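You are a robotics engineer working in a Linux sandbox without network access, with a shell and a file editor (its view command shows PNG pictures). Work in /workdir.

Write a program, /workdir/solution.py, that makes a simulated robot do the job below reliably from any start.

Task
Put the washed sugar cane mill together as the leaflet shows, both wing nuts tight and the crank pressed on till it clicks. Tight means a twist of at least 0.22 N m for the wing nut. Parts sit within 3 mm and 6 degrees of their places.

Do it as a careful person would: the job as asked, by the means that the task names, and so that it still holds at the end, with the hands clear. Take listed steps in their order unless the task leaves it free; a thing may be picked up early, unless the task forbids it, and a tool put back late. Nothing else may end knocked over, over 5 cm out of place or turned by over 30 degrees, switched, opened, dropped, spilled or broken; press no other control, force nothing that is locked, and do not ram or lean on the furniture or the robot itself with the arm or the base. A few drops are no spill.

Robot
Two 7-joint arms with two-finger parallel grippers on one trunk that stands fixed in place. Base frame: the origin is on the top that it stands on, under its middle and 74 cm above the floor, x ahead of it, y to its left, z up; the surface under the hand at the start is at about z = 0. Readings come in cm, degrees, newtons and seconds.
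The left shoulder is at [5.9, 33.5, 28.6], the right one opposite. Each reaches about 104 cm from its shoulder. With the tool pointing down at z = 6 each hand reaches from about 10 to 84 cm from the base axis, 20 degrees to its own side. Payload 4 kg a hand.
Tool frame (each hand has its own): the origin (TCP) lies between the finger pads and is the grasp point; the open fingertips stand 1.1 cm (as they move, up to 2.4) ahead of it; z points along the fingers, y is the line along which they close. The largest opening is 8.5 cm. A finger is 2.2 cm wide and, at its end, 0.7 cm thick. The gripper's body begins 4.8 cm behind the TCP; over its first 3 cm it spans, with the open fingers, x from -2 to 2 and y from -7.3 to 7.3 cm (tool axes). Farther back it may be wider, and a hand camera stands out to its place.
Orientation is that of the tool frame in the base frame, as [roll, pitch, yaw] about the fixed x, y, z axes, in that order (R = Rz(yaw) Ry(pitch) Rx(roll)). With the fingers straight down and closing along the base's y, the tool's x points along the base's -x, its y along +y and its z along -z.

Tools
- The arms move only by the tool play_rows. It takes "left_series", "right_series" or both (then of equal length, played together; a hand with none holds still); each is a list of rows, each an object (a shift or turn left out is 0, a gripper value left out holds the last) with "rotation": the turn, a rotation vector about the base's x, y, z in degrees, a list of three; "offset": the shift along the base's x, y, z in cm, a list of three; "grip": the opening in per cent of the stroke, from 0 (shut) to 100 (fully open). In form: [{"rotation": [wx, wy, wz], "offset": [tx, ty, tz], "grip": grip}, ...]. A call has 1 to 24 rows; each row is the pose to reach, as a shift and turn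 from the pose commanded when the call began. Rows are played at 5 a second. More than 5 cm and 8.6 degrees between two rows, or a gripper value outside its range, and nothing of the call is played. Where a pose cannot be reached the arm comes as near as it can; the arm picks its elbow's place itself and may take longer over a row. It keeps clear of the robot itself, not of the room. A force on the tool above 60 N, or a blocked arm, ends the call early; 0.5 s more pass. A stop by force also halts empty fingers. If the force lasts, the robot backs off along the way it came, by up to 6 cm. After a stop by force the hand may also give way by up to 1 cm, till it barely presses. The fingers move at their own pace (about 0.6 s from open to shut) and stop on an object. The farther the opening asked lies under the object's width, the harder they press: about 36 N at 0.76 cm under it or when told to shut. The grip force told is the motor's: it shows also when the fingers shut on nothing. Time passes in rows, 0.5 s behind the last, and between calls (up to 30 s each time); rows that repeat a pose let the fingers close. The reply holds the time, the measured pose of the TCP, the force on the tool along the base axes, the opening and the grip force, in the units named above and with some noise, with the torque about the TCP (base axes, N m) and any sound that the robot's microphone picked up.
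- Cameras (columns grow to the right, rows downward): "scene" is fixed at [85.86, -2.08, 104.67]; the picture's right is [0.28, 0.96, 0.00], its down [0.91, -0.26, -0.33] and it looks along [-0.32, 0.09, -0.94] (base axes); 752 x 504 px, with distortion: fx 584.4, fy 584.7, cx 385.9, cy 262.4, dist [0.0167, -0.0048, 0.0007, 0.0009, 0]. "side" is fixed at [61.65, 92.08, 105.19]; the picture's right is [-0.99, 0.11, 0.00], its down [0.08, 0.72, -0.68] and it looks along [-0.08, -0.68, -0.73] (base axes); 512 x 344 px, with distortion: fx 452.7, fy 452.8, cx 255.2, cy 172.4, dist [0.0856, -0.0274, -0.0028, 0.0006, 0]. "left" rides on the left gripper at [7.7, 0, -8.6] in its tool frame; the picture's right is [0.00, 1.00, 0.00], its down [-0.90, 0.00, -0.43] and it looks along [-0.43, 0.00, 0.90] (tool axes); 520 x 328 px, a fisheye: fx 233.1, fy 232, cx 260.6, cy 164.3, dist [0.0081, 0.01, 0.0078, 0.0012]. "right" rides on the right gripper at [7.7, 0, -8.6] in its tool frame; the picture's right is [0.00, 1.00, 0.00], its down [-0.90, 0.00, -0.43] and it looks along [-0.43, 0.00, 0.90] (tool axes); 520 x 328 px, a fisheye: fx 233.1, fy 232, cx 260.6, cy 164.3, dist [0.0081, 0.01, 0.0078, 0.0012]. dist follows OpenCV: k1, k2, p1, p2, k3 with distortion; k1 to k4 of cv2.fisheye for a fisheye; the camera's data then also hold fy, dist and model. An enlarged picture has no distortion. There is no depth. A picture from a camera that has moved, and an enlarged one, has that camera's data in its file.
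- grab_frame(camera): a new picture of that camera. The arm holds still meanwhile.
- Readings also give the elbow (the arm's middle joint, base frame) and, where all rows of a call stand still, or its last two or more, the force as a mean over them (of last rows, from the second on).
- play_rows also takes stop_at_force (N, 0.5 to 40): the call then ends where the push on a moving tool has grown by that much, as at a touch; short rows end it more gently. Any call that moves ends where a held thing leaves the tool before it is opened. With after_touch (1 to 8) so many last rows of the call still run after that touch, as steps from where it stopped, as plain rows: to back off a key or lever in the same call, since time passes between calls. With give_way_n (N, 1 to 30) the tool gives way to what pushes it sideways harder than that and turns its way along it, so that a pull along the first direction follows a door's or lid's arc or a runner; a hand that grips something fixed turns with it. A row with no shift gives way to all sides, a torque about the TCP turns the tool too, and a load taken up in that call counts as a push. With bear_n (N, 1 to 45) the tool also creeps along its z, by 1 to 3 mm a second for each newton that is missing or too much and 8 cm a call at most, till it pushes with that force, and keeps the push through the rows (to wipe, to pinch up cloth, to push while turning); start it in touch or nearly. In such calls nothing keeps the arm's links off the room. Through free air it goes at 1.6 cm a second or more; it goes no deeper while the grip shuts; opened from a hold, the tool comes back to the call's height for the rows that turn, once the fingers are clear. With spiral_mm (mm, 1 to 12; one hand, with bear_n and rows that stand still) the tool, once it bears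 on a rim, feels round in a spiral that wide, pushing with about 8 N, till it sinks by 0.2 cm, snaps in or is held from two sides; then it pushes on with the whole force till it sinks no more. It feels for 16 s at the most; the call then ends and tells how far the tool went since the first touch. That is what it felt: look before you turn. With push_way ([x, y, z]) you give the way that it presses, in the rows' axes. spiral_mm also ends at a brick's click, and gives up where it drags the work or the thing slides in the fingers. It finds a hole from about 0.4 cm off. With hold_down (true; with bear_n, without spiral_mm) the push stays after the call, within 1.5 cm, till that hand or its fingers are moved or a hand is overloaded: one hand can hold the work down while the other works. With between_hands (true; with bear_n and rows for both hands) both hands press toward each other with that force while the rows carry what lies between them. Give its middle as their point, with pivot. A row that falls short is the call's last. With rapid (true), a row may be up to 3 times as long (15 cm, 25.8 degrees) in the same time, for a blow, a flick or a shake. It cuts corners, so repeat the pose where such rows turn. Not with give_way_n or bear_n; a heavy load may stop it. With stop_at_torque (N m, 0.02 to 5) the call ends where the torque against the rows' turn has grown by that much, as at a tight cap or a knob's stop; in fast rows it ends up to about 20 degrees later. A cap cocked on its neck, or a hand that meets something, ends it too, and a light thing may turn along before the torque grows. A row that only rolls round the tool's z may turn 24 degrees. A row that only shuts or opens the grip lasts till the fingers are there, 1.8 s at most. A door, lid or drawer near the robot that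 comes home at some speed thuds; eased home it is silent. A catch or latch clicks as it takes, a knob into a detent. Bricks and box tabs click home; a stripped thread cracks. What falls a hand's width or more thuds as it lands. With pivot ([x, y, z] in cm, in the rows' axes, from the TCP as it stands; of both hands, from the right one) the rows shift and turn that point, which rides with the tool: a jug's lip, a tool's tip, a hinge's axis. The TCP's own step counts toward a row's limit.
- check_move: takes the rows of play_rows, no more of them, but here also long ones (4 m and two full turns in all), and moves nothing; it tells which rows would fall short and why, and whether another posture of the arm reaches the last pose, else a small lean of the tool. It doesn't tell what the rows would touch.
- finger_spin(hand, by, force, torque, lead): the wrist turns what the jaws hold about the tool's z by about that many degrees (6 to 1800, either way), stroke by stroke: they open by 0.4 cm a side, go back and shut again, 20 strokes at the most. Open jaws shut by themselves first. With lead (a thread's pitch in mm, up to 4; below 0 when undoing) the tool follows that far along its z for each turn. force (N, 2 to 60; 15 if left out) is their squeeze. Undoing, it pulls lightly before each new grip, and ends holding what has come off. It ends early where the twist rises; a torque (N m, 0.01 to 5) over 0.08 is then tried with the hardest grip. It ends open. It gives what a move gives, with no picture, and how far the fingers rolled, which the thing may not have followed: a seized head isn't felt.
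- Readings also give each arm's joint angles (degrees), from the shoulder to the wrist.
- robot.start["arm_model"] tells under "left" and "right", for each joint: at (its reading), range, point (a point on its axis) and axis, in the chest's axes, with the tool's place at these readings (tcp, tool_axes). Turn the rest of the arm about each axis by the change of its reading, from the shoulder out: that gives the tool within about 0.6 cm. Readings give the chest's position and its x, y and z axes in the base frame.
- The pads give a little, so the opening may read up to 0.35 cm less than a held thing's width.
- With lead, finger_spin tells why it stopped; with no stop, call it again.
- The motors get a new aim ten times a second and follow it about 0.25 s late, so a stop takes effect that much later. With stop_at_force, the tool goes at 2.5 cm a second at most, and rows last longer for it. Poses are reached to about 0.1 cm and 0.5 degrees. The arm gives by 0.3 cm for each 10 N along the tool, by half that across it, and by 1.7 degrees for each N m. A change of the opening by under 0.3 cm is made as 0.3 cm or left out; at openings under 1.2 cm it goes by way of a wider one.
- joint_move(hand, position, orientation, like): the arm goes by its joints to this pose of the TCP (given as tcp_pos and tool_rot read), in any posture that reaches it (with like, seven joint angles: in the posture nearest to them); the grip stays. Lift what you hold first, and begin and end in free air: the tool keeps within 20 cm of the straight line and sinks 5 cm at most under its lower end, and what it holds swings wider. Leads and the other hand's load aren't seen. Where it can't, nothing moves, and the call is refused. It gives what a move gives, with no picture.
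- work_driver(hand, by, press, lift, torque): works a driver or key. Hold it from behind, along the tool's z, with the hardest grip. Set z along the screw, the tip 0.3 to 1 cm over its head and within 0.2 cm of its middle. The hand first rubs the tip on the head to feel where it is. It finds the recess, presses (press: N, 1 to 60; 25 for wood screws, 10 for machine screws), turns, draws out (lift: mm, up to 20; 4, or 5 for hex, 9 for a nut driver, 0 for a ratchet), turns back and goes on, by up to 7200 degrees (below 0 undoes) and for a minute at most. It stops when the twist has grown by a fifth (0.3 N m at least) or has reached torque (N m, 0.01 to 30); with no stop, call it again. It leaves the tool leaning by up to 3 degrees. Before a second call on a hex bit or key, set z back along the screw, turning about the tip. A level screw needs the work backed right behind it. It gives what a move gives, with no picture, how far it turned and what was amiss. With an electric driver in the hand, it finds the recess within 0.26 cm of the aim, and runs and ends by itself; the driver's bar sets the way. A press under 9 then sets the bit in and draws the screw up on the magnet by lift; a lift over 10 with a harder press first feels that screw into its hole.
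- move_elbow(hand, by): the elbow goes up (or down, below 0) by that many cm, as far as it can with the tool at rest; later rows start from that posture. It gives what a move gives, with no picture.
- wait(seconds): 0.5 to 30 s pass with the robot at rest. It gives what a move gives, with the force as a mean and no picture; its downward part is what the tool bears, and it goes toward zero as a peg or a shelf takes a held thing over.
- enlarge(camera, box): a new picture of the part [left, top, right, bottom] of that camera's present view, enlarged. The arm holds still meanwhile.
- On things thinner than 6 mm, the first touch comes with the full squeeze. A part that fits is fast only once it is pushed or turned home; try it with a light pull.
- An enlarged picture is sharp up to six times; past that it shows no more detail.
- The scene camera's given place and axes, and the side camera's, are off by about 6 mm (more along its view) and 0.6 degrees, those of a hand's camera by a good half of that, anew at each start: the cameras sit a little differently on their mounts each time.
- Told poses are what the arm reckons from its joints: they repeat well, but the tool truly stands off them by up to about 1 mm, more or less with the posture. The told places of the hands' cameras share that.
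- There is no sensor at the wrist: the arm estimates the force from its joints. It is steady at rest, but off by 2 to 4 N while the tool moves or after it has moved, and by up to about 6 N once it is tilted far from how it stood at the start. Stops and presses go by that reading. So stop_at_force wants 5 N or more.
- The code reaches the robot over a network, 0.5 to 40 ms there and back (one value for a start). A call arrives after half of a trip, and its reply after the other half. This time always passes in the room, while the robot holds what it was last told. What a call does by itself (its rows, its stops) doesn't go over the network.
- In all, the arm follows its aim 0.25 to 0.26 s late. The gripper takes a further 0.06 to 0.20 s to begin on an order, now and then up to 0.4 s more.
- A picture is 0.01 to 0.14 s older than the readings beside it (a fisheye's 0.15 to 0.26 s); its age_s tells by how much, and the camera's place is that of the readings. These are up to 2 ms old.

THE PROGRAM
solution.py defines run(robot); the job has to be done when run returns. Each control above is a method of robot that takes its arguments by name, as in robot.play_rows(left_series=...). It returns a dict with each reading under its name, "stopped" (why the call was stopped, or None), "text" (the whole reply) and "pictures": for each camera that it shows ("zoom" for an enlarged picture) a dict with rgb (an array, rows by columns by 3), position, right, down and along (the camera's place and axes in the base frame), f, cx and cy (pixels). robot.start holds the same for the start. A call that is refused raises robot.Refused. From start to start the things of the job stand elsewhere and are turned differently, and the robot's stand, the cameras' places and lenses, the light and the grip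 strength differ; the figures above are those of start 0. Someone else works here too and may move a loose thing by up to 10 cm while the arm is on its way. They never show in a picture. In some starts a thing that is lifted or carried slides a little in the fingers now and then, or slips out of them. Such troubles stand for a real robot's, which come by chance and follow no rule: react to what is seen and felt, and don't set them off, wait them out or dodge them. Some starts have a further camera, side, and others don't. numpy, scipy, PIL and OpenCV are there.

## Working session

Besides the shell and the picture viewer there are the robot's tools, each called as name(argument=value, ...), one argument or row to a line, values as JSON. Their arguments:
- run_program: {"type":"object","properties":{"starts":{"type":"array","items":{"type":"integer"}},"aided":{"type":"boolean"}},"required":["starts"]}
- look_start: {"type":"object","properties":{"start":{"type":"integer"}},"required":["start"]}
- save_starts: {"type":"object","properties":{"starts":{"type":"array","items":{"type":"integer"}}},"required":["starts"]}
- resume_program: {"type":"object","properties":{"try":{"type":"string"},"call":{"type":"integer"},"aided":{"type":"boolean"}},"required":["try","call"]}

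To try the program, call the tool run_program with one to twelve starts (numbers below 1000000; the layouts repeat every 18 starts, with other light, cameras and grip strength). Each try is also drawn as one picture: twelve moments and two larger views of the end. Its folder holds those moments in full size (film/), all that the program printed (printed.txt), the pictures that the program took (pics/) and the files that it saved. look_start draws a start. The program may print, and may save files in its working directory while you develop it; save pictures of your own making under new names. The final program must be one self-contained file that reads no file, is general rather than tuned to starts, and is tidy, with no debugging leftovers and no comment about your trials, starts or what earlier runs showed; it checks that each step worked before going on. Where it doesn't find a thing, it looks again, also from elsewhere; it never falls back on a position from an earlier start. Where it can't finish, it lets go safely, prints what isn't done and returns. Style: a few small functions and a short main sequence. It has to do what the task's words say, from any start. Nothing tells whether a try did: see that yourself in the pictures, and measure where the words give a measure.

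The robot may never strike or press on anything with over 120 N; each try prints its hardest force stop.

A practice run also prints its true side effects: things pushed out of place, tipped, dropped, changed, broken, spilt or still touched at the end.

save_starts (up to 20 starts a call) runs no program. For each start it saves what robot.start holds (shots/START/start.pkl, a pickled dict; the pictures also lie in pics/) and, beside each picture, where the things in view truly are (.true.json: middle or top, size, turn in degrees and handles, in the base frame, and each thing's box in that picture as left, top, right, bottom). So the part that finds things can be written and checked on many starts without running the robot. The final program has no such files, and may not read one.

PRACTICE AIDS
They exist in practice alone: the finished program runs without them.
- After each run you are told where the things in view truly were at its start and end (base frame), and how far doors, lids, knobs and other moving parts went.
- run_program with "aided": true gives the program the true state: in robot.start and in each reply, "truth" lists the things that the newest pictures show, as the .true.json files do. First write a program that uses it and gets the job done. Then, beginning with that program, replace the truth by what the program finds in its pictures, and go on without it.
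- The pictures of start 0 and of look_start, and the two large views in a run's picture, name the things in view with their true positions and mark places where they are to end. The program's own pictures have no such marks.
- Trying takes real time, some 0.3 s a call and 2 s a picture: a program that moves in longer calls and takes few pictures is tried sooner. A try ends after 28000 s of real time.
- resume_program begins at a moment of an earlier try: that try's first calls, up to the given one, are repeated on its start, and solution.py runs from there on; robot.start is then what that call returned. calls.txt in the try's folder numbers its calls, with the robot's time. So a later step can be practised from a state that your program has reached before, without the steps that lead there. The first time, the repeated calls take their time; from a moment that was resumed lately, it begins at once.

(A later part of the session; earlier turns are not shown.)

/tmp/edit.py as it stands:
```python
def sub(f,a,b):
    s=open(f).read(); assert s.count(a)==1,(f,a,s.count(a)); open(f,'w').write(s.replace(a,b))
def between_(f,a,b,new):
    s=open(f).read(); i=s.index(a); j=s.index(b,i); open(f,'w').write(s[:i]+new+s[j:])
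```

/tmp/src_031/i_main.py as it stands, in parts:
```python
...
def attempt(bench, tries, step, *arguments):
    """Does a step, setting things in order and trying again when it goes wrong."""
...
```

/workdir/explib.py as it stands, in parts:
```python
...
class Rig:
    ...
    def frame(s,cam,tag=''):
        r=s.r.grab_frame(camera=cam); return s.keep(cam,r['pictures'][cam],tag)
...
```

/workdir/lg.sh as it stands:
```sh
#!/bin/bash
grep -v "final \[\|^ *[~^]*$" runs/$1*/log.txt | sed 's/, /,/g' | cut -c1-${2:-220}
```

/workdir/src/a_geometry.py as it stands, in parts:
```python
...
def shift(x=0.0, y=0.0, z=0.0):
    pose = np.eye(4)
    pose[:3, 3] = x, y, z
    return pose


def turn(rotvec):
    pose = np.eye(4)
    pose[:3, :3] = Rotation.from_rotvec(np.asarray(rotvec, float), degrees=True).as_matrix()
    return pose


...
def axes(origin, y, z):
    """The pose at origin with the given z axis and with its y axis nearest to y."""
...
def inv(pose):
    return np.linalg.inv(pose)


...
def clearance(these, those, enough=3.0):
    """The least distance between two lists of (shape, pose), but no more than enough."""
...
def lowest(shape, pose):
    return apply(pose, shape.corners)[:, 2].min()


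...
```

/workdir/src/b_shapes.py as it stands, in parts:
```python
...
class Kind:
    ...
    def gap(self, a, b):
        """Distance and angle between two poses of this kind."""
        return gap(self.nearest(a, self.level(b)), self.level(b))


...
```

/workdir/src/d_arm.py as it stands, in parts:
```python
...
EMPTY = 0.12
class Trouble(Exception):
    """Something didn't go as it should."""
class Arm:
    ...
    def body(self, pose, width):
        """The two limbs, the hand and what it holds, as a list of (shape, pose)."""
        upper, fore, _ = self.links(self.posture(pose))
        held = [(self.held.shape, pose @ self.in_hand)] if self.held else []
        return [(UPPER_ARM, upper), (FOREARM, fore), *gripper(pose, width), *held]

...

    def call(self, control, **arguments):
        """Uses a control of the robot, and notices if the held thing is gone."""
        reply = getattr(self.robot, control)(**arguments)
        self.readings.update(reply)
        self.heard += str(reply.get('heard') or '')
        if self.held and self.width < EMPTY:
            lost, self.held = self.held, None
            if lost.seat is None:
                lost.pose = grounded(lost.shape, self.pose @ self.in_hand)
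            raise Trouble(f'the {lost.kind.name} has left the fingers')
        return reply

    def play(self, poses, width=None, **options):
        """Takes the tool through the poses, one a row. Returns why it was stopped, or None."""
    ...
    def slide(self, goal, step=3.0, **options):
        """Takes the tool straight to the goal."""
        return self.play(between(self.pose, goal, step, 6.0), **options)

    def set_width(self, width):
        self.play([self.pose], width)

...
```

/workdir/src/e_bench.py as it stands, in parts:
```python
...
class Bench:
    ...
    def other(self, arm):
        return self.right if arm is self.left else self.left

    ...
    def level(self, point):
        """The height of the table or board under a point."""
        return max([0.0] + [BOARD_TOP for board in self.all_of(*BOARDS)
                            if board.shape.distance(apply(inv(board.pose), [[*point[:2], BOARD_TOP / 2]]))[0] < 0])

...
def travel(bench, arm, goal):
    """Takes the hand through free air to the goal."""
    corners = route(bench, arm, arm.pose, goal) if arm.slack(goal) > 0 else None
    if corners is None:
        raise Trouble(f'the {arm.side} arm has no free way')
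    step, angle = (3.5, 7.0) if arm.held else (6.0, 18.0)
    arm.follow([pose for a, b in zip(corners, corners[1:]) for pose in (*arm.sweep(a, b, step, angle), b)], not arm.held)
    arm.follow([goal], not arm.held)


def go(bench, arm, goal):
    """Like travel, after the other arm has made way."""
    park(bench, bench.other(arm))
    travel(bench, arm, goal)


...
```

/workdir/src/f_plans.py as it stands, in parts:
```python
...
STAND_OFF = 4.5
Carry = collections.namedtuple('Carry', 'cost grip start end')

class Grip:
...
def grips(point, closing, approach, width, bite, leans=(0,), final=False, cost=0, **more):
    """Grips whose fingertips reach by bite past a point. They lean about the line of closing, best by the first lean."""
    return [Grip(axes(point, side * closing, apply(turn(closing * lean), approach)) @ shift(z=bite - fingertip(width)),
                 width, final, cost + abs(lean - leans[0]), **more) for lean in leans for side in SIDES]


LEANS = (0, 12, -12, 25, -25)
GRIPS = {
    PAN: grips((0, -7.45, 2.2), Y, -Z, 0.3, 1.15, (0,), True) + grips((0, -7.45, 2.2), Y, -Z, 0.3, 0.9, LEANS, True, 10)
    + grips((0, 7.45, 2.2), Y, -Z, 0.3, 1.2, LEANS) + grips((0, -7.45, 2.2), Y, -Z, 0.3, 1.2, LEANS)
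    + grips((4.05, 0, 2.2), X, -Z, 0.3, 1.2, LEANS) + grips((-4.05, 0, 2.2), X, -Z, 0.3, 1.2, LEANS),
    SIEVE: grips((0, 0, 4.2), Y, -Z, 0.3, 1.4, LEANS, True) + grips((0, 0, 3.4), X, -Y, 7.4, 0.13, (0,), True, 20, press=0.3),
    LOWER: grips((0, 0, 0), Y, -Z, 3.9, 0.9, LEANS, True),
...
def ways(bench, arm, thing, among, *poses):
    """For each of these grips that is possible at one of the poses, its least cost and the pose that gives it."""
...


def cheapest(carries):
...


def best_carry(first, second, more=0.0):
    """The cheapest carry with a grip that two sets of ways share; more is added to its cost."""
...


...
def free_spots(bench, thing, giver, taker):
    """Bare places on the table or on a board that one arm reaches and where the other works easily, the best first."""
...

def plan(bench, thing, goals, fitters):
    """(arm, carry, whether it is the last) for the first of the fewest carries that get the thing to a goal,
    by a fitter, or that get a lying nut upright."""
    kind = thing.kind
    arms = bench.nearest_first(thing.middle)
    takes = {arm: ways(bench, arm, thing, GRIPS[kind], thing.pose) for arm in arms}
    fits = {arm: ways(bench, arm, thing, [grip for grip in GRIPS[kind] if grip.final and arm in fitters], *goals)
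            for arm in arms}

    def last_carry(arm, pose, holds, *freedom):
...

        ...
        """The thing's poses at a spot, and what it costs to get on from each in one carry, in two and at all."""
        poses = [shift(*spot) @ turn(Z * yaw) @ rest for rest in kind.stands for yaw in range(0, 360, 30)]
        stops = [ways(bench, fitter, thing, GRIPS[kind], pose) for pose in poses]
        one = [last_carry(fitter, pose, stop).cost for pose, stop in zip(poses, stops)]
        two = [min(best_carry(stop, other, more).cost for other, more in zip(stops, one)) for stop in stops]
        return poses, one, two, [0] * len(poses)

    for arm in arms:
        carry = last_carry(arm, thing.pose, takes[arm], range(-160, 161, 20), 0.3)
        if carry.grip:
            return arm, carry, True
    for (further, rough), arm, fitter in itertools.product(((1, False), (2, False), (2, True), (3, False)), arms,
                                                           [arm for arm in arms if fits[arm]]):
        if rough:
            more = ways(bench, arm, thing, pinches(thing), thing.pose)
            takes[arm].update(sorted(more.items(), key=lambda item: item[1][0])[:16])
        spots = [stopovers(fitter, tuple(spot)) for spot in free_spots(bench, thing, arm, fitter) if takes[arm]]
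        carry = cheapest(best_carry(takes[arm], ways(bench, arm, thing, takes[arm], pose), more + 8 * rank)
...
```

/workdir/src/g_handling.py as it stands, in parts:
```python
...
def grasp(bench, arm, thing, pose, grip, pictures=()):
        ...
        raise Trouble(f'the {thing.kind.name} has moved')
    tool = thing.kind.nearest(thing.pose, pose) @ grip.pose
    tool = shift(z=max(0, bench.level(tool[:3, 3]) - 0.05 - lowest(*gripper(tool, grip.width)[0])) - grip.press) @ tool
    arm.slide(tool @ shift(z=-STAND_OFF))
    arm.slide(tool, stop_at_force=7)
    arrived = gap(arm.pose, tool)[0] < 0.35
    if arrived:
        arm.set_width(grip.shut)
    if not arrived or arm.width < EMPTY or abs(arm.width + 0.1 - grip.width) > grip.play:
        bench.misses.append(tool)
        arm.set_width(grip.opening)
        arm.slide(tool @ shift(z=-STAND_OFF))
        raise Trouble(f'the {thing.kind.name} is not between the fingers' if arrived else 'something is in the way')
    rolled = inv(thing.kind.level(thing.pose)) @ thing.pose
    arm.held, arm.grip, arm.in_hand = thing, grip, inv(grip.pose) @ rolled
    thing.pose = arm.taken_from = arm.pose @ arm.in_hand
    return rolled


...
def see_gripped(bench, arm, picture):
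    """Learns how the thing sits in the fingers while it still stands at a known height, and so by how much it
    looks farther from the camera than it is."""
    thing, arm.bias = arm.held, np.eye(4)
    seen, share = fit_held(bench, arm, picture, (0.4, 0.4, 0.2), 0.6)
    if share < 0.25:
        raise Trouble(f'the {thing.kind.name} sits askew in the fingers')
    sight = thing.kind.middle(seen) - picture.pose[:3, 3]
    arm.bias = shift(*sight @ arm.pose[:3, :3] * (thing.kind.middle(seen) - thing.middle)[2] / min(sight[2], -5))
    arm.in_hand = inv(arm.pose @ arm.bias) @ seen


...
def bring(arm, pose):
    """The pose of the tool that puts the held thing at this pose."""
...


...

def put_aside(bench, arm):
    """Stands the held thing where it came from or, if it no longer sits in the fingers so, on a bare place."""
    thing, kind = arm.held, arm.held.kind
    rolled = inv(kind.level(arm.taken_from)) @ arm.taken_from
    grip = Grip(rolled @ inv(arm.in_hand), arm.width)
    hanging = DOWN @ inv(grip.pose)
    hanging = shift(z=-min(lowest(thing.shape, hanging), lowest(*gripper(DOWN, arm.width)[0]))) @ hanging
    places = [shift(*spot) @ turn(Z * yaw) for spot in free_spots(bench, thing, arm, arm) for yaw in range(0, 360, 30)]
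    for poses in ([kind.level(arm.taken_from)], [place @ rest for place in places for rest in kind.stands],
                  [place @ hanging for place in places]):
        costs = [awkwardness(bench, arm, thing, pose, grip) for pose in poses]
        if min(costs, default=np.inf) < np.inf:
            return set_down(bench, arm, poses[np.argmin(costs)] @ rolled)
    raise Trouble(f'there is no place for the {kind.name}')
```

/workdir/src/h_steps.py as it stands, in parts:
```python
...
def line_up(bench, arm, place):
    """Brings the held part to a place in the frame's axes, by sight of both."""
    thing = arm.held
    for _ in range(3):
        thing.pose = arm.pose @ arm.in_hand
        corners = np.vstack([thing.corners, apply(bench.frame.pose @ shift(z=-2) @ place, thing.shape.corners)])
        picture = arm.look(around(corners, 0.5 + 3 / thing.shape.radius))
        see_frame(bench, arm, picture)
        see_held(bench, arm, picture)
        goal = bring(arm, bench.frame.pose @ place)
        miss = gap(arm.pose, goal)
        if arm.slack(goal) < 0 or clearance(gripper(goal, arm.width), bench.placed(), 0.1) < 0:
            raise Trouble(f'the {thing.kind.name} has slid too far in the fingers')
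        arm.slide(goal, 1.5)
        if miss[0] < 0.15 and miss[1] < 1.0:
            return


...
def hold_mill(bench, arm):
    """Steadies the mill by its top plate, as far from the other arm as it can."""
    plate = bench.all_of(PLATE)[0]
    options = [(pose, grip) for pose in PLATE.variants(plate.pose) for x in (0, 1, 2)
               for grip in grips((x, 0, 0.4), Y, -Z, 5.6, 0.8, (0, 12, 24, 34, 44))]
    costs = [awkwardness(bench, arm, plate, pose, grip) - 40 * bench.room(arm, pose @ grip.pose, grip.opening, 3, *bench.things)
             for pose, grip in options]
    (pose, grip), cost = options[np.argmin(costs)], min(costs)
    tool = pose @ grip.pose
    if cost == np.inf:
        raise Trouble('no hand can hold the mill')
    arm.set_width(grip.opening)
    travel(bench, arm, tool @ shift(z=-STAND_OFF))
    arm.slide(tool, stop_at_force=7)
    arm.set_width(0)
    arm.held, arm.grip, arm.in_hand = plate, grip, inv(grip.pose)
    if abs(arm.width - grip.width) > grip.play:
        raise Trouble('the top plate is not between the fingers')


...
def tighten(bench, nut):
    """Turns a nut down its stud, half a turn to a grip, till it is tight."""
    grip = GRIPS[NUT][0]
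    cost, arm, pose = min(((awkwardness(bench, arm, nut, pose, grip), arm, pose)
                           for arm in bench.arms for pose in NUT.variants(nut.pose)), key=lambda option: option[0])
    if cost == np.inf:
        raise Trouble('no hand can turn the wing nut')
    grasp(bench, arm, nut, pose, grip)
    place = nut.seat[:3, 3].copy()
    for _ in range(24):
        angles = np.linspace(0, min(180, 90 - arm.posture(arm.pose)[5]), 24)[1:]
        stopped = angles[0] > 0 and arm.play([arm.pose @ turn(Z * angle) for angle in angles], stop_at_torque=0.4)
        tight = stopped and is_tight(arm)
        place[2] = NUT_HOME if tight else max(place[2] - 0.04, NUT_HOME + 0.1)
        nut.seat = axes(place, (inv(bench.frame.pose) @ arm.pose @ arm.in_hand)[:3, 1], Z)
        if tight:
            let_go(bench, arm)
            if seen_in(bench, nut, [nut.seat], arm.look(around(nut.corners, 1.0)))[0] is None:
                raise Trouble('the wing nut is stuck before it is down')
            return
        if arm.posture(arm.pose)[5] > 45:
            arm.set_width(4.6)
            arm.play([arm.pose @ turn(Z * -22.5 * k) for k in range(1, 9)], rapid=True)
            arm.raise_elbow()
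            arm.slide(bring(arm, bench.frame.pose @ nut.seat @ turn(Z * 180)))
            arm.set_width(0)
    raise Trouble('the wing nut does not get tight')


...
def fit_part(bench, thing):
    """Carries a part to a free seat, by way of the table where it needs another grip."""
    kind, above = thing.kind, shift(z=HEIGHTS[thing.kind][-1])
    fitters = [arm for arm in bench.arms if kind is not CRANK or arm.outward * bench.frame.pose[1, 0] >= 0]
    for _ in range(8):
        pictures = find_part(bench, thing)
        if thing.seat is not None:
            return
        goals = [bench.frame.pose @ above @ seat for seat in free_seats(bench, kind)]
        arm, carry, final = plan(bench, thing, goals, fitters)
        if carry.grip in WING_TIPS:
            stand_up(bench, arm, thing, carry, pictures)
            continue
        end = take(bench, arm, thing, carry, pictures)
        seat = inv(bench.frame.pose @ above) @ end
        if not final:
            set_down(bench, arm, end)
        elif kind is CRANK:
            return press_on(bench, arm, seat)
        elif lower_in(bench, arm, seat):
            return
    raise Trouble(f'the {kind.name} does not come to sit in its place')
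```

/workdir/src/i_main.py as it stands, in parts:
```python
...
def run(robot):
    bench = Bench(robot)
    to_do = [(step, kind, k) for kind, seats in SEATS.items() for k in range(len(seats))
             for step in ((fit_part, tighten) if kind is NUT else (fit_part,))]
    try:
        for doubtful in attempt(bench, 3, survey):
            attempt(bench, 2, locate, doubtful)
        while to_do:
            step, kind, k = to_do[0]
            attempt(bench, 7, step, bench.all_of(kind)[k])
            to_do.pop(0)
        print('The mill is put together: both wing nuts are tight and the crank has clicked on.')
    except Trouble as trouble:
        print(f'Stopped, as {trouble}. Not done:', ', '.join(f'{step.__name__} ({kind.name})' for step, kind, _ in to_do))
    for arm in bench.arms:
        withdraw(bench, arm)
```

```bash
cd /workdir && ./lg.sh 040_start83 200 | awk -F'[][ ]' '$2>=160 && $2<=275' | grep -v sightings
```

```text
[163 342s] plan sieve right grip 0 final True pick [18.0,58.0,57.0,0.0,64.0,63.0] put [38.0,45.0,86.0,-0.0,49.0,-87.0] [47.95,0.26,1.81]
[166 344s]     move_elbow right hand out of reach,approached as far as the arm can: row 1
[167 345s] ELBOW right 15.2 go [18.0,55.0,55.0,-0.0,69.0,63.0] [36.0,-9.0,46.0]
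[168 345s]     move_elbow right hand out of reach,approached as far as the arm can: row 1
[171 347s]    <genexpr> ['sieve'] moved [0.01,0.0,-0.01,-0.0,0.0,0.1] share 0.92 fig 30 err [-0.0,-0.09,-0.01] yaw 135.3/135.0 tilt 0.0/0 (call 171)
[171 348s]    <genexpr> ['sieve'] moved [0.01,0.0,-0.01,-0.0,0.0,0.1] share 0.92 fig 31 err [-0.0,-0.09,-0.01] yaw 135.3/135.0 tilt 0.0/0 (call 171)
[171 348s]    grasp ['sieve'] moved [0.01,0.0,-0.0,-0.0,0.0,-0.1] share 0.92 fig 32 err [0.0,-0.08,-0.01] yaw 135.2/135.0 tilt 0.0/0 (call 171)
[174 350s]    shut to 0.28 [0.0,0.2,0.7]
[176 351s]    held sieve moved [-0.0,0.0,0.0] [-0.07,-0.0,0.0] fig 33 toolerr [0.04,0.04,0.06] bias -0.08 err [0.06,-0.11,-0.06] yaw -44.9/135.0 tilt 0.1/0 (call 176)
[177 351s] taken sieve width 0.28 force 27.0 [-0.1,0.7,-2.3] in hand [-0.07,-0.0,0.0,-0.0,0.0,0.0]
[178 353s]     play_rows stopped in row 7 (right hand): the held thing left the tool; the commanded pose is now the measured one
[178 353s] PRINT fit_part: the sieve has left the fingers
[183 363s] plan sieve right grip 10 final False pick [25.0,60.0,61.0,-0.0,59.0,-59.0] put [-15.0,46.0,97.0,-0.0,37.0,15.0] [50.68,-44.45,0.15]
[186 367s] ELBOW right 15.7 go [25.0,57.0,60.0,0.0,64.0,-59.0] [45.0,-31.0,45.0]
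[187 367s]     move_elbow right hand out of reach,approached as far as the arm can: row 1
[190 369s]    <genexpr> ['sieve'] moved [0.01,0.0,-0.02,0.0,-0.0,0.0] share 0.7 fig 35 err [-0.02,-0.06,-0.07] yaw 173.8/174.0 tilt 90.0/90 (call 190)
[190 369s]    <genexpr> ['sieve'] moved [0.01,0.0,-0.02,0.0,-0.0,0.0] share 0.7 fig 36 err [-0.02,-0.06,-0.07] yaw 173.8/174.0 tilt 90.0/90 (call 190)
[190 369s]    grasp ['sieve'] moved [0.02,0.0,0.01,0.0,-0.0,0.0] share 0.74 fig 37 err [0.0,-0.06,-0.07] yaw 173.8/174.0 tilt 90.0/90 (call 190)
[193 371s]    shut to 7.43 [0.5,0.2,2.0]
[195 373s]    held sieve moved [0.1,0.1,-0.1] [-0.11,-0.01,-0.0] fig 38 toolerr [-0.06,0.01,0.14] bias -0.1 err [0.02,0.05,-0.14] yaw 173.9/174.0 tilt 89.9/90 (call 195)
[196 373s] taken sieve width 7.43 force 31.6 [-1.4,-0.1,-2.0] in hand [-0.11,-0.01,-0.0,0.1,0.1,-0.1]
[201 378s] let go at [-38.18,19.61,0.09,79.2,-50.5,-50.4] z 0.11 force [0.1,-0.8,0.0]
[208 391s] plan sieve right grip 10 final False pick [-15.0,46.0,96.0,0.0,37.0,15.0] put [-15.0,46.0,97.0,-0.0,37.0,15.0] [50.68,-44.45,0.15]
[213 395s]    <genexpr> ['sieve'] moved [0.01,0.01,-0.01,-0.0,-0.0,-0.1] share 0.64 fig 40 err [0.03,-0.01,-0.06] yaw 59.9/60.0 tilt 90.0/90 (call 213)
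[213 396s]    <genexpr> ['sieve'] moved [0.01,0.01,-0.01,-0.0,-0.0,-0.1] share 0.64 fig 41 err [0.03,-0.01,-0.06] yaw 59.9/60.0 tilt 90.0/90 (call 213)
[213 396s]    grasp ['sieve'] moved [-0.01,0.01,-0.0,-0.0,-0.0,-0.3] share 0.66 fig 42 err [0.02,-0.01,-0.06] yaw 59.7/60.0 tilt 90.0/90 (call 213)
[216 398s]    shut to 7.43 [-1.3,-0.2,5.0]
[218 399s]    held sieve moved [0.0,0.1,-0.1] [-0.14,0.01,-0.0] fig 43 toolerr [0.01,-0.02,0.09] bias -0.01 err [0.14,-0.05,-0.09] yaw 59.7/60.0 tilt 89.9/90 (call 218)
[219 400s] SLIDE sieve [-0.07,0.95,2.06] down in tool [-0.0,-0.0,1.0] at [54.0,-46.0,4.0] 57.0 95 lift
[219 400s] taken sieve width 6.4 force 0.0 [-0.3,-1.0,-1.9] in hand [-0.14,0.01,-0.0,0.0,0.1,-0.1]
[220 400s]     play_rows stopped in row 1 (right hand): the held thing left the tool; the commanded pose is now the measured one
[220 400s] SLIDE sieve [-0.77,0.08,0.58] down in tool [-0.0,-0.0,1.0] at [54.0,-46.0,4.0] 54.0 90 travel
[220 400s] PRINT fit_part: the right arm was stopped on its way
[221 401s] PRINT fit_part: the sieve has left the fingers
[226 416s] plan sieve right grip 10 final False pick [-16.0,45.0,99.0,-0.0,35.0,19.0] put [-17.0,46.0,97.0,-0.0,37.0,13.0] [50.18,-45.45,0.15]
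[231 420s]    <genexpr> ['sieve'] moved [0.0,0.02,-0.0,-0.0,-0.0,-0.2] share 0.68 fig 45 err [-0.01,-0.0,-0.05] yaw 54.2/54.0 tilt 90.0/90 (call 231)
[231 420s]    <genexpr> ['sieve'] moved [0.0,0.02,-0.0,-0.0,-0.0,-0.2] share 0.68 fig 46 err [-0.01,-0.0,-0.05] yaw 54.2/54.0 tilt 90.0/90 (call 231)
[231 421s]    grasp ['sieve'] moved [-0.01,0.01,-0.01,-0.0,0.0,-0.0] share 0.7 fig 47 err [-0.03,0.01,-0.06] yaw 54.2/54.0 tilt 90.0/90 (call 231)
[234 422s]    shut to 7.43 [-0.2,-1.2,2.9]
[236 424s]    held sieve moved [0.1,0.1,-0.3] [-0.06,0.02,-0.0] fig 48 toolerr [-0.0,0.06,0.08] bias -0.01 err [0.03,-0.07,-0.08] yaw 53.9/54.0 tilt 89.7/90 (call 236)
[237 424s] taken sieve width 7.43 force 31.1 [0.3,0.3,-2.0] in hand [-0.07,0.01,-0.0,0.1,0.1,-0.3]
[241 427s] let go at [-38.75,20.64,0.1,79.4,-50.4,-50.4] z 0.12 force [-1.5,-0.3,1.7]
[248 438s] plan sieve right grip 10 final False pick [-17.0,46.0,97.0,-0.0,37.0,13.0] put [-17.0,46.0,97.0,-0.0,37.0,13.0] [50.18,-45.45,0.15]
[253 442s]    <genexpr> ['sieve'] moved [-0.02,-0.02,-0.01,-0.0,-0.0,0.2] share 0.55 fig 50 err [0.05,-0.05,-0.06] yaw 60.5/60.0 tilt 90.0/90 (call 253)
[253 443s]    <genexpr> ['sieve'] moved [-0.02,-0.02,-0.01,-0.0,-0.0,0.2] share 0.55 fig 51 err [0.05,-0.05,-0.06] yaw 60.5/60.0 tilt 90.0/90 (call 253)
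[253 443s]    grasp ['sieve'] moved [-0.04,0.02,-0.0,-0.0,-0.0,-0.5] share 0.65 fig 52 err [0.01,-0.04,-0.06] yaw 60.1/60.0 tilt 90.0/90 (call 253)
[256 444s]    shut to 7.43 [-0.2,-0.1,4.9]
[258 446s]    held sieve moved [-0.2,0.2,0.3] [-0.05,-0.01,-0.0] fig 53 toolerr [-0.1,0.03,0.08] bias 0.02 err [-0.06,-0.01,-0.08] yaw 60.2/60.0 tilt 89.7/90 (call 258)
[259 446s] taken sieve width 7.43 force 31.1 [-0.3,-0.3,-2.4] in hand [-0.05,-0.01,-0.0,-0.2,0.2,0.3]
[263 449s] let go at [-38.71,20.57,0.1,79.4,-50.1,-50.4] z 0.12 force [0.3,-0.4,-0.3]
[270 463s] plan sieve right grip 10 final False pick [-17.0,46.0,97.0,-0.0,37.0,13.0] put [-17.0,46.0,97.0,-0.0,37.0,13.0] [50.18,-45.45,0.15]
[275 467s]    <genexpr> ['sieve'] moved [-0.0,0.01,0.0,-0.0,-0.0,-0.1] share 0.63 fig 55 err [0.04,0.0,-0.05] yaw 59.8/60.0 tilt 90.0/90 (call 255)
[275 468s]    <genexpr> ['sieve'] moved [-0.0,0.01,0.0,-0.0,-0.0,-0.1] share 0.63 fig 56 err [0.04,0.0,-0.05] yaw 59.8/60.0 tilt 90.0/90 (call 255)
[275 468s]    grasp ['sieve'] moved [-0.01,0.01,-0.0,-0.0,-0.0,-0.0] share 0.63 fig 57 err [0.02,0.01,-0.05] yaw 59.7/60.0 tilt 90.0/90 (call 255)
```

```bash
cd /workdir && grep -h "ELBOW" runs/040_start78/log.txt | sed 's/, /,/g; s/\.0//g' | awk 'NR<9 || NR>44' | cut -c1-100; grep -h ELBOW runs/040_start{76,77,78,81,85}/log.txt | grep -v attempt | sed 's/, /,/g; s/\.0//g' | sort -k5 -n | tail -6 | cut -c1-100; ./lg.sh 040_start77 170 | awk -F'[][ ]' '$2>=145 && $2<=172' | grep -v "sightings\|genexpr"; ./lg.sh 040_start78 170 | awk -F'[][ ]' '$2>=298 && $2<=312' | grep -v sightings
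```

```text
[18 25s] ELBOW right 17.8 go [23,23,78,11,85,-25] [31,-40,62]
[20 26s] ELBOW right 17.6 go [15,31,80,22,77,-97] [34,-42,59]
[242 424s] ELBOW right 16.6 go [16,44,79,-1,54,53] [31,-10,53]
[391 580s] ELBOW right 18.4 g [-12,57,85,48,60,-136] [37,-57,44]
[404 592s] ELBOW right 19.9 go [10,44,83,1,53,29] [34,-10,51]
[438 625s] ELBOW right 28.8 attempt [29,25,99,0,56,-68] [39,-43,53]
[439 626s] ELBOW right 32.9 attempt [29,25,99,0,56,-91] [42,-43,48]
[446 640s] ELBOW right 34 attempt [28,25,98,1,57,-70] [42,-44,47]
[660 1021s] ELBOW right 31 attempt [42,29,92,-0,59,-90] [43,-32,48]
[667 1037s] ELBOW right 22.7 attempt [42,30,91,0,59,-69] [38,-31,56]
[668 1037s] ELBOW right 28.7 attempt [42,30,91,0,60,-91] [42,-32,50]
[675 1053s] ELBOW right 28.6 attempt [42,30,91,1,59,-69] [42,-33,50]
[676 1053s] ELBOW right 30.9 attempt [42,30,91,0,60,-91] [43,-32,48]
[683 1068s] ELBOW right 23.1 attempt [42,30,92,0,59,-69] [38,-32,56]
[684 1068s] ELBOW right 29.2 attempt [42,30,91,0,60,-91] [42,-32,50]
[691 1081s] ELBOW right 31.4 attempt [42,29,92,0,59,-68] [44,-33,47]
[692 1081s] ELBOW right 33.3 attempt [42,30,91,0,59,-91] [45,-32,45]
[20 22s] ELBOW right 17.8 go [14,25,90,24,69,-87] [30,-44,61]
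[391 580s] ELBOW right 18.4 g [-12,57,85,48,60,-136] [37,-57,44]
[20 25s] ELBOW right 19.3 go [8,35,76,26,73,-106] [36,-46,55]
[404 592s] ELBOW right 19.9 go [10,44,83,1,53,29] [34,-10,51]
[423 597s] ELBOW left 20.5 go [24,38,97,-1,45,12] [24,61,54]
[20 25s] ELBOW right 21.9 go [17,32,79,22,77,-95] [37,-44,55]
[148 337s]    see_frame ['frame'] moved [0.0,0.01,0.02,-0.0,0.0,-0.1] share 0.81 fig 25 
[148 338s]    held sieve moved [0.0,-0.0,0.0] [0.0,-0.0,0.0] fig 26 toolerr [0.08,0.02,-0.07] bias -0.03 err [0.01,0.09,0.07] yaw 99.3/99.0 tilt 0.2/0 (call 148)
[151 341s]    see_frame ['frame'] moved [0.01,-0.01,0.02,-0.0,-0.0,0.0] share 0.69 fig 27 
[151 341s]    held sieve moved [0.0,-0.0,0.1] [0.0,0.0,0.0] fig 28 toolerr [0.11,0.01,-0.08] bias -0.03 err [-0.01,0.11,0.08] yaw 99.2/99.0 tilt 0.3/0 (call 151)
[153 343s]     play_rows stopped in row 5 (right hand): FORCE
[155 353s]     play_rows the right tool went since the first touch: [-0.35,0.19,-0.02]
[155 353s] let go at [0.26,-3.58,1.8,-0.8,-0.3,0.4] z 1.83 force [3.9,-1.0,8.8]
[159 356s]    seen_in ['sieve'] moved [0.04,0.12,-0.35,-0.5,-1.4,3.4] share 0.44 fig 29 err [0.24,-0.01,-0.32] yaw 102.6/100.0 tilt 1.5/2 (call 155)
[159 356s] PRINT NOT SITTING sieve
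[166 362s]    seen_in ['sieve'] moved [-0.14,-0.28,-0.46,3.5,-1.1,0.1] share 0.62 fig 30 err [0.05,-0.41,-0.44] yaw 99.4/100.0 tilt 3.7/2 (call 155)
[166 362s] PRINT NOT SITTING sieve
[166 363s] plan sieve left grip 0 final True pick [-31.0,46.0,85.0,5.0,50.0,46.0] put [-29.0,45.0,86.0,-0.0,49.0,52.0] [52.9,7.37,1.82]
[169 365s]     move_elbow left hand out of reach,approached as far as the arm can: row 1
[172 368s]    grasp ['sieve'] moved [-0.02,0.03,-0.0,-0.0,-0.0,-0.2] share 0.68 fig 33 err [0.16,-0.36,-0.44] yaw 99.3/100.0 tilt 3.7/2 (call 155)
[299 479s]    see_frame ['frame'] moved [-0.03,0.01,0.04,-0.0,0.0,-0.0] share 0.89 fig 67 
[299 480s]    held drive roller moved [-0.0,0.0,-0.0] [-0.0,0.0,-0.01] fig 68 toolerr [0.09,-0.05,-0.08] bias 0.14 err [0.1,-0.05,0.08] yaw 126.5/-161.0 tilt 8.9/86 (call
[301 482s] let go at [-0.12,3.78,10.68,-8.5,0.6,0.2] z 10.72 force [0.1,0.5,-0.9]
[305 484s]    seen_in ['drive roller'] moved [0.08,-0.26,0.11,1.2,0.7,1.8] share 0.44 fig 69 err [0.13,-0.22,0.1] yaw 128.2/-143.0 tilt 8.9/90 (call 305)
[305 484s] PRINT NOT SITTING drive roller
[312 489s]    seen_in ['drive roller'] moved [-0.07,0.11,0.09,0.8,0.3,0.3] share 0.76 fig 70 err [-0.01,0.14,0.07] yaw 126.8/-143.0 tilt 0.8/90 (call 312)
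[312 489s] CHECKPOINT roller
```

```bash
cd /workdir && python3 - <<'E'
exec(open('/tmp/edit.py').read())
f='src/f_plans.py'
sub(f,"Carry = collections.namedtuple('Carry', 'cost grip start end')","Carry = collections.namedtuple('Carry', 'cost grip start end onward', defaults=[None])")
sub(f,"GRIPS = {\n","EDGES = grips((0, 0, 1.9), X, -Y, 7.4, 0.13, press=0.3, shut=6.9)\nGRIPS = {\n")
sub(f," + grips((0, 0, 3.4), X, -Y, 7.4, 0.13, (0,), True, 20, press=0.3),"," + EDGES,")
sub(f,"def plan(bench, thing, goals, fitters):",'''def handovers(bench, giver, thing, holds, fits):
    """The carries of a sieve, held by its edges, to where the other hand can take it by its faces for one of its fits."""
    taker, edges = bench.other(giver), [grip for grip in EDGES if grip in holds]
    spots = free_spots(bench, thing, giver, taker) if edges else []
    for spot, height, yaw, slant in itertools.product(spots, (14, 24), range(0, 360, 30), (65, 45)):
        pose = shift(*spot + height * Z) @ turn(Z * yaw) @ turn(X * slant)
        first = best_carry(holds, ways(bench, giver, thing, edges, pose))
        onward = best_carry(ways(bench, taker, thing, fits, pose), fits) if first.grip else first
        if onward.grip and clearance(giver.body(first.end @ first.grip.pose, first.grip.opening),
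                                     taker.body(onward.start @ onward.grip.pose, onward.grip.opening), 1) >= 1:
            yield first._replace(cost=first.cost + onward.cost + gap(pose, thing.pose)[0], onward=onward)


def plan(bench, thing, goals, fitters):''')
sub(f,'''        carry = last_carry(arm, thing.pose, takes[arm], range(-160, 161, 20), 0.3)
''','''        carry = cheapest([last_carry(arm, thing.pose, takes[arm], range(-160, 161, 20), 0.3),
                          *handovers(bench, arm, thing, takes[arm], fits[bench.other(arm)])])
''')
f='src/g_handling.py'
sub(f,"if not arrived or arm.width < EMPTY or abs(","if not arrived or arm.width < grip.shut + EMPTY or abs(")
sub(f,"def put_aside(bench, arm):",'''def hand_over(bench, giver, pose, carry):
    """Holds the thing out at this pose, and takes it with the other hand for that carry. Returns that arm."""
    taker, thing, grip = bench.other(giver), giver.held, carry.grip
    go(bench, giver, bring(giver, pose))
    tool = giver.pose @ shift(z=-0.1) @ giver.in_hand @ inv(pose) @ carry.start @ grip.pose
    taker.set_width(grip.opening)
    travel(bench, taker, tool @ shift(z=-STAND_OFF))
    if not taker.slide(tool, stop_at_force=7):
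        taker.set_width(grip.shut)
    if not EMPTY < taker.width < grip.width + grip.play:
        taker.set_width(grip.opening)
        taker.slide(tool @ shift(z=-STAND_OFF))
        raise Trouble(f'the {thing.kind.name} does not pass from hand to hand')
    giver.held = None
    taker.hold(thing, grip, inv(grip.pose))
    giver.set_width(giver.grip.opening)
    giver.slide(giver.pose @ shift(z=-STAND_OFF), 1.5)
    return taker


def put_aside(bench, arm):''')
sub(f,'''    arm.held, arm.grip, arm.in_hand = thing, grip, inv(grip.pose) @ rolled
    thing.pose = arm.taken_from = arm.pose @ arm.in_hand
''','''    arm.hold(thing, grip, inv(grip.pose) @ rolled)
''')
sub(f,"    thing, arm.bias = arm.held, np.eye(4)\n","    thing = arm.held\n")
sub(f,'''    """Stands the held thing where it came from or, if it no longer sits in the fingers so, on a bare place."""''',
'''    """Stands the held thing on the place of the table that it came from or, failing that, on a bare one."""''')
sub(f,'''    for poses in ([kind.level(arm.taken_from)], [place @ rest for place in places for rest in kind.stands],
                  [place @ hanging for place in places]):''','''    back = [kind.level(arm.taken_from)] if lowest(thing.shape, arm.taken_from) < 1.1 else []
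    for poses in (back, [place @ rest for place in places for rest in kind.stands], [place @ hanging for place in places]):''')
f='src/d_arm.py'
sub(f,"if self.held and self.width < EMPTY:","if self.held and self.width < self.grip.shut + EMPTY:")
sub(f,"    def call(self, control, **arguments):",'''    def hold(self, thing, grip, in_hand):
        """Notes that the fingers have shut on the thing, which has this pose in the tool's axes."""
        self.held, self.grip, self.in_hand, self.bias = thing, grip, in_hand, np.eye(4)
        self.taken_from = thing.pose = self.pose @ in_hand

    def call(self, control, **arguments):''')
f='src/h_steps.py'
sub(f,"    arm.held, arm.grip, arm.in_hand = plate, grip, inv(grip.pose)\n","    arm.hold(plate, grip, inv(grip.pose))\n")
sub(f,'''        seat = inv(bench.frame.pose @ above) @ end
''','''        if carry.onward:
            arm, end = hand_over(bench, arm, end, carry.onward), carry.onward.end
        seat = inv(bench.frame.pose @ above) @ end
''')
sub(f,"arm.play([arm.pose @ turn(Z * -22.5 * k) for k in range(1, 9)], rapid=True)","arm.play([arm.pose @ turn(Z * -12 * k) for k in range(1, 16)], rapid=True)")
sub('src/e_bench.py',"else (6.0, 18.0)","else (6.0, 12.0)")
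sub('src/i_main.py',"attempt(bench, 7, step","attempt(bench, 10, step")
E
cat m_drop.py; grep -n "180\|165" src/d_arm.py
```

```text
CHANCE = 0.55
def dev_main(bench):
    robot = bench.robot
    rng = np.random.default_rng(int(1000 * abs(sum(robot.start['left_tcp_pos']))) + SEED)
    done = set()
    def armed(bench, arm):
        DEV['drop'] = None
        if sys._getframe(2).f_code.co_name == 'take' and arm.held not in done and rng.random() < CHANCE:
            DEV['drop'] = [arm, int(rng.integers(2, 32))]
    watch('lift', before=armed)
    watch('let_go', before=lambda b, a: DEV.update(drop=None))
    real = robot.__getattr__('play_rows')
    def play_rows(**k):
        d = DEV.get('drop')
        if not d or not d[0].held or d[0].side + '_series' not in k or len(k) > 2 or 'stop_at_force' in k: return real(**k)
        arm, rows = d[0], k[d[0].side + '_series']
        if d[1] >= len(rows):
            d[1] -= len(rows); return real(**k)
        rows = [dict(r) for r in rows]; at = min(d[1], 17); thing = arm.held
        rows += [dict(rows[-1]) for _ in range(at + 7 - len(rows))]
        for j, r in enumerate(rows):
            r['grip'] = min(100, (arm.width + 1.0) / 0.085) if at <= j < at + 4 else 0
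        DEV['drop'] = None; done.add(thing)
        where = arm.pose[:3, 3] + rows[min(at + 1, len(rows) - 1)]['offset']
        real(**{**k, arm.side + '_series': rows}); r = robot.wait(seconds=2)
        t = None
        for cam in ('scene', arm.side, 'side'):
            if t is None and cam in robot.start['pictures']:
                robot.grab_frame(camera=cam); t = dev_true(thing, where)
        say('PRINT DROP', thing.kind.name, 'from', where.round().tolist(), 'to', t and (t['centre'], 'in frame', apply(inv(bench.frame.pose), t['centre']).round(1).tolist(), t['tilt']), 'w', r[arm.side + '_gripper_width'])
        return r
    robot.play_rows = play_rows
    spots = table_spots
    _G['table_spots'] = lambda b, step, *a, **k: [] if step == 26 else spots(b, step, *a, **k)
    if not BLOB:
        for doubtful in attempt(bench, 3, survey):
            attempt(bench, 2, locate, doubtful)
    for kind in SEATS:
        for thing in bench.all_of(kind):
            try:
                if thing.seat is None: attempt(bench, 4, fit_part, thing)
                if kind is NUT and TIGHTEN and thing.seat[2, 3] > NUT_HOME + 0.01: attempt(bench, 2, tighten, thing)
            except Trouble as e:
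                say('PRINT GIVEN UP', kind.name, e); checkpoint(bench, 'lost')
                thing.pose = NOWHERE
                if kind is PAN: bench.things.remove(bench.all_of(SIEVE)[0])
    for arm in bench.arms:
        withdraw(bench, arm)
SEED, TIGHTEN = 0, False
60:        wrist = fore @ shift(z=self.lengths[1]) @ turn(Z * twist) @ turn(Y * tilt) @ turn(Z * (roll + 180))
108:                if rows and np.linalg.norm(rotation) > 165:
```

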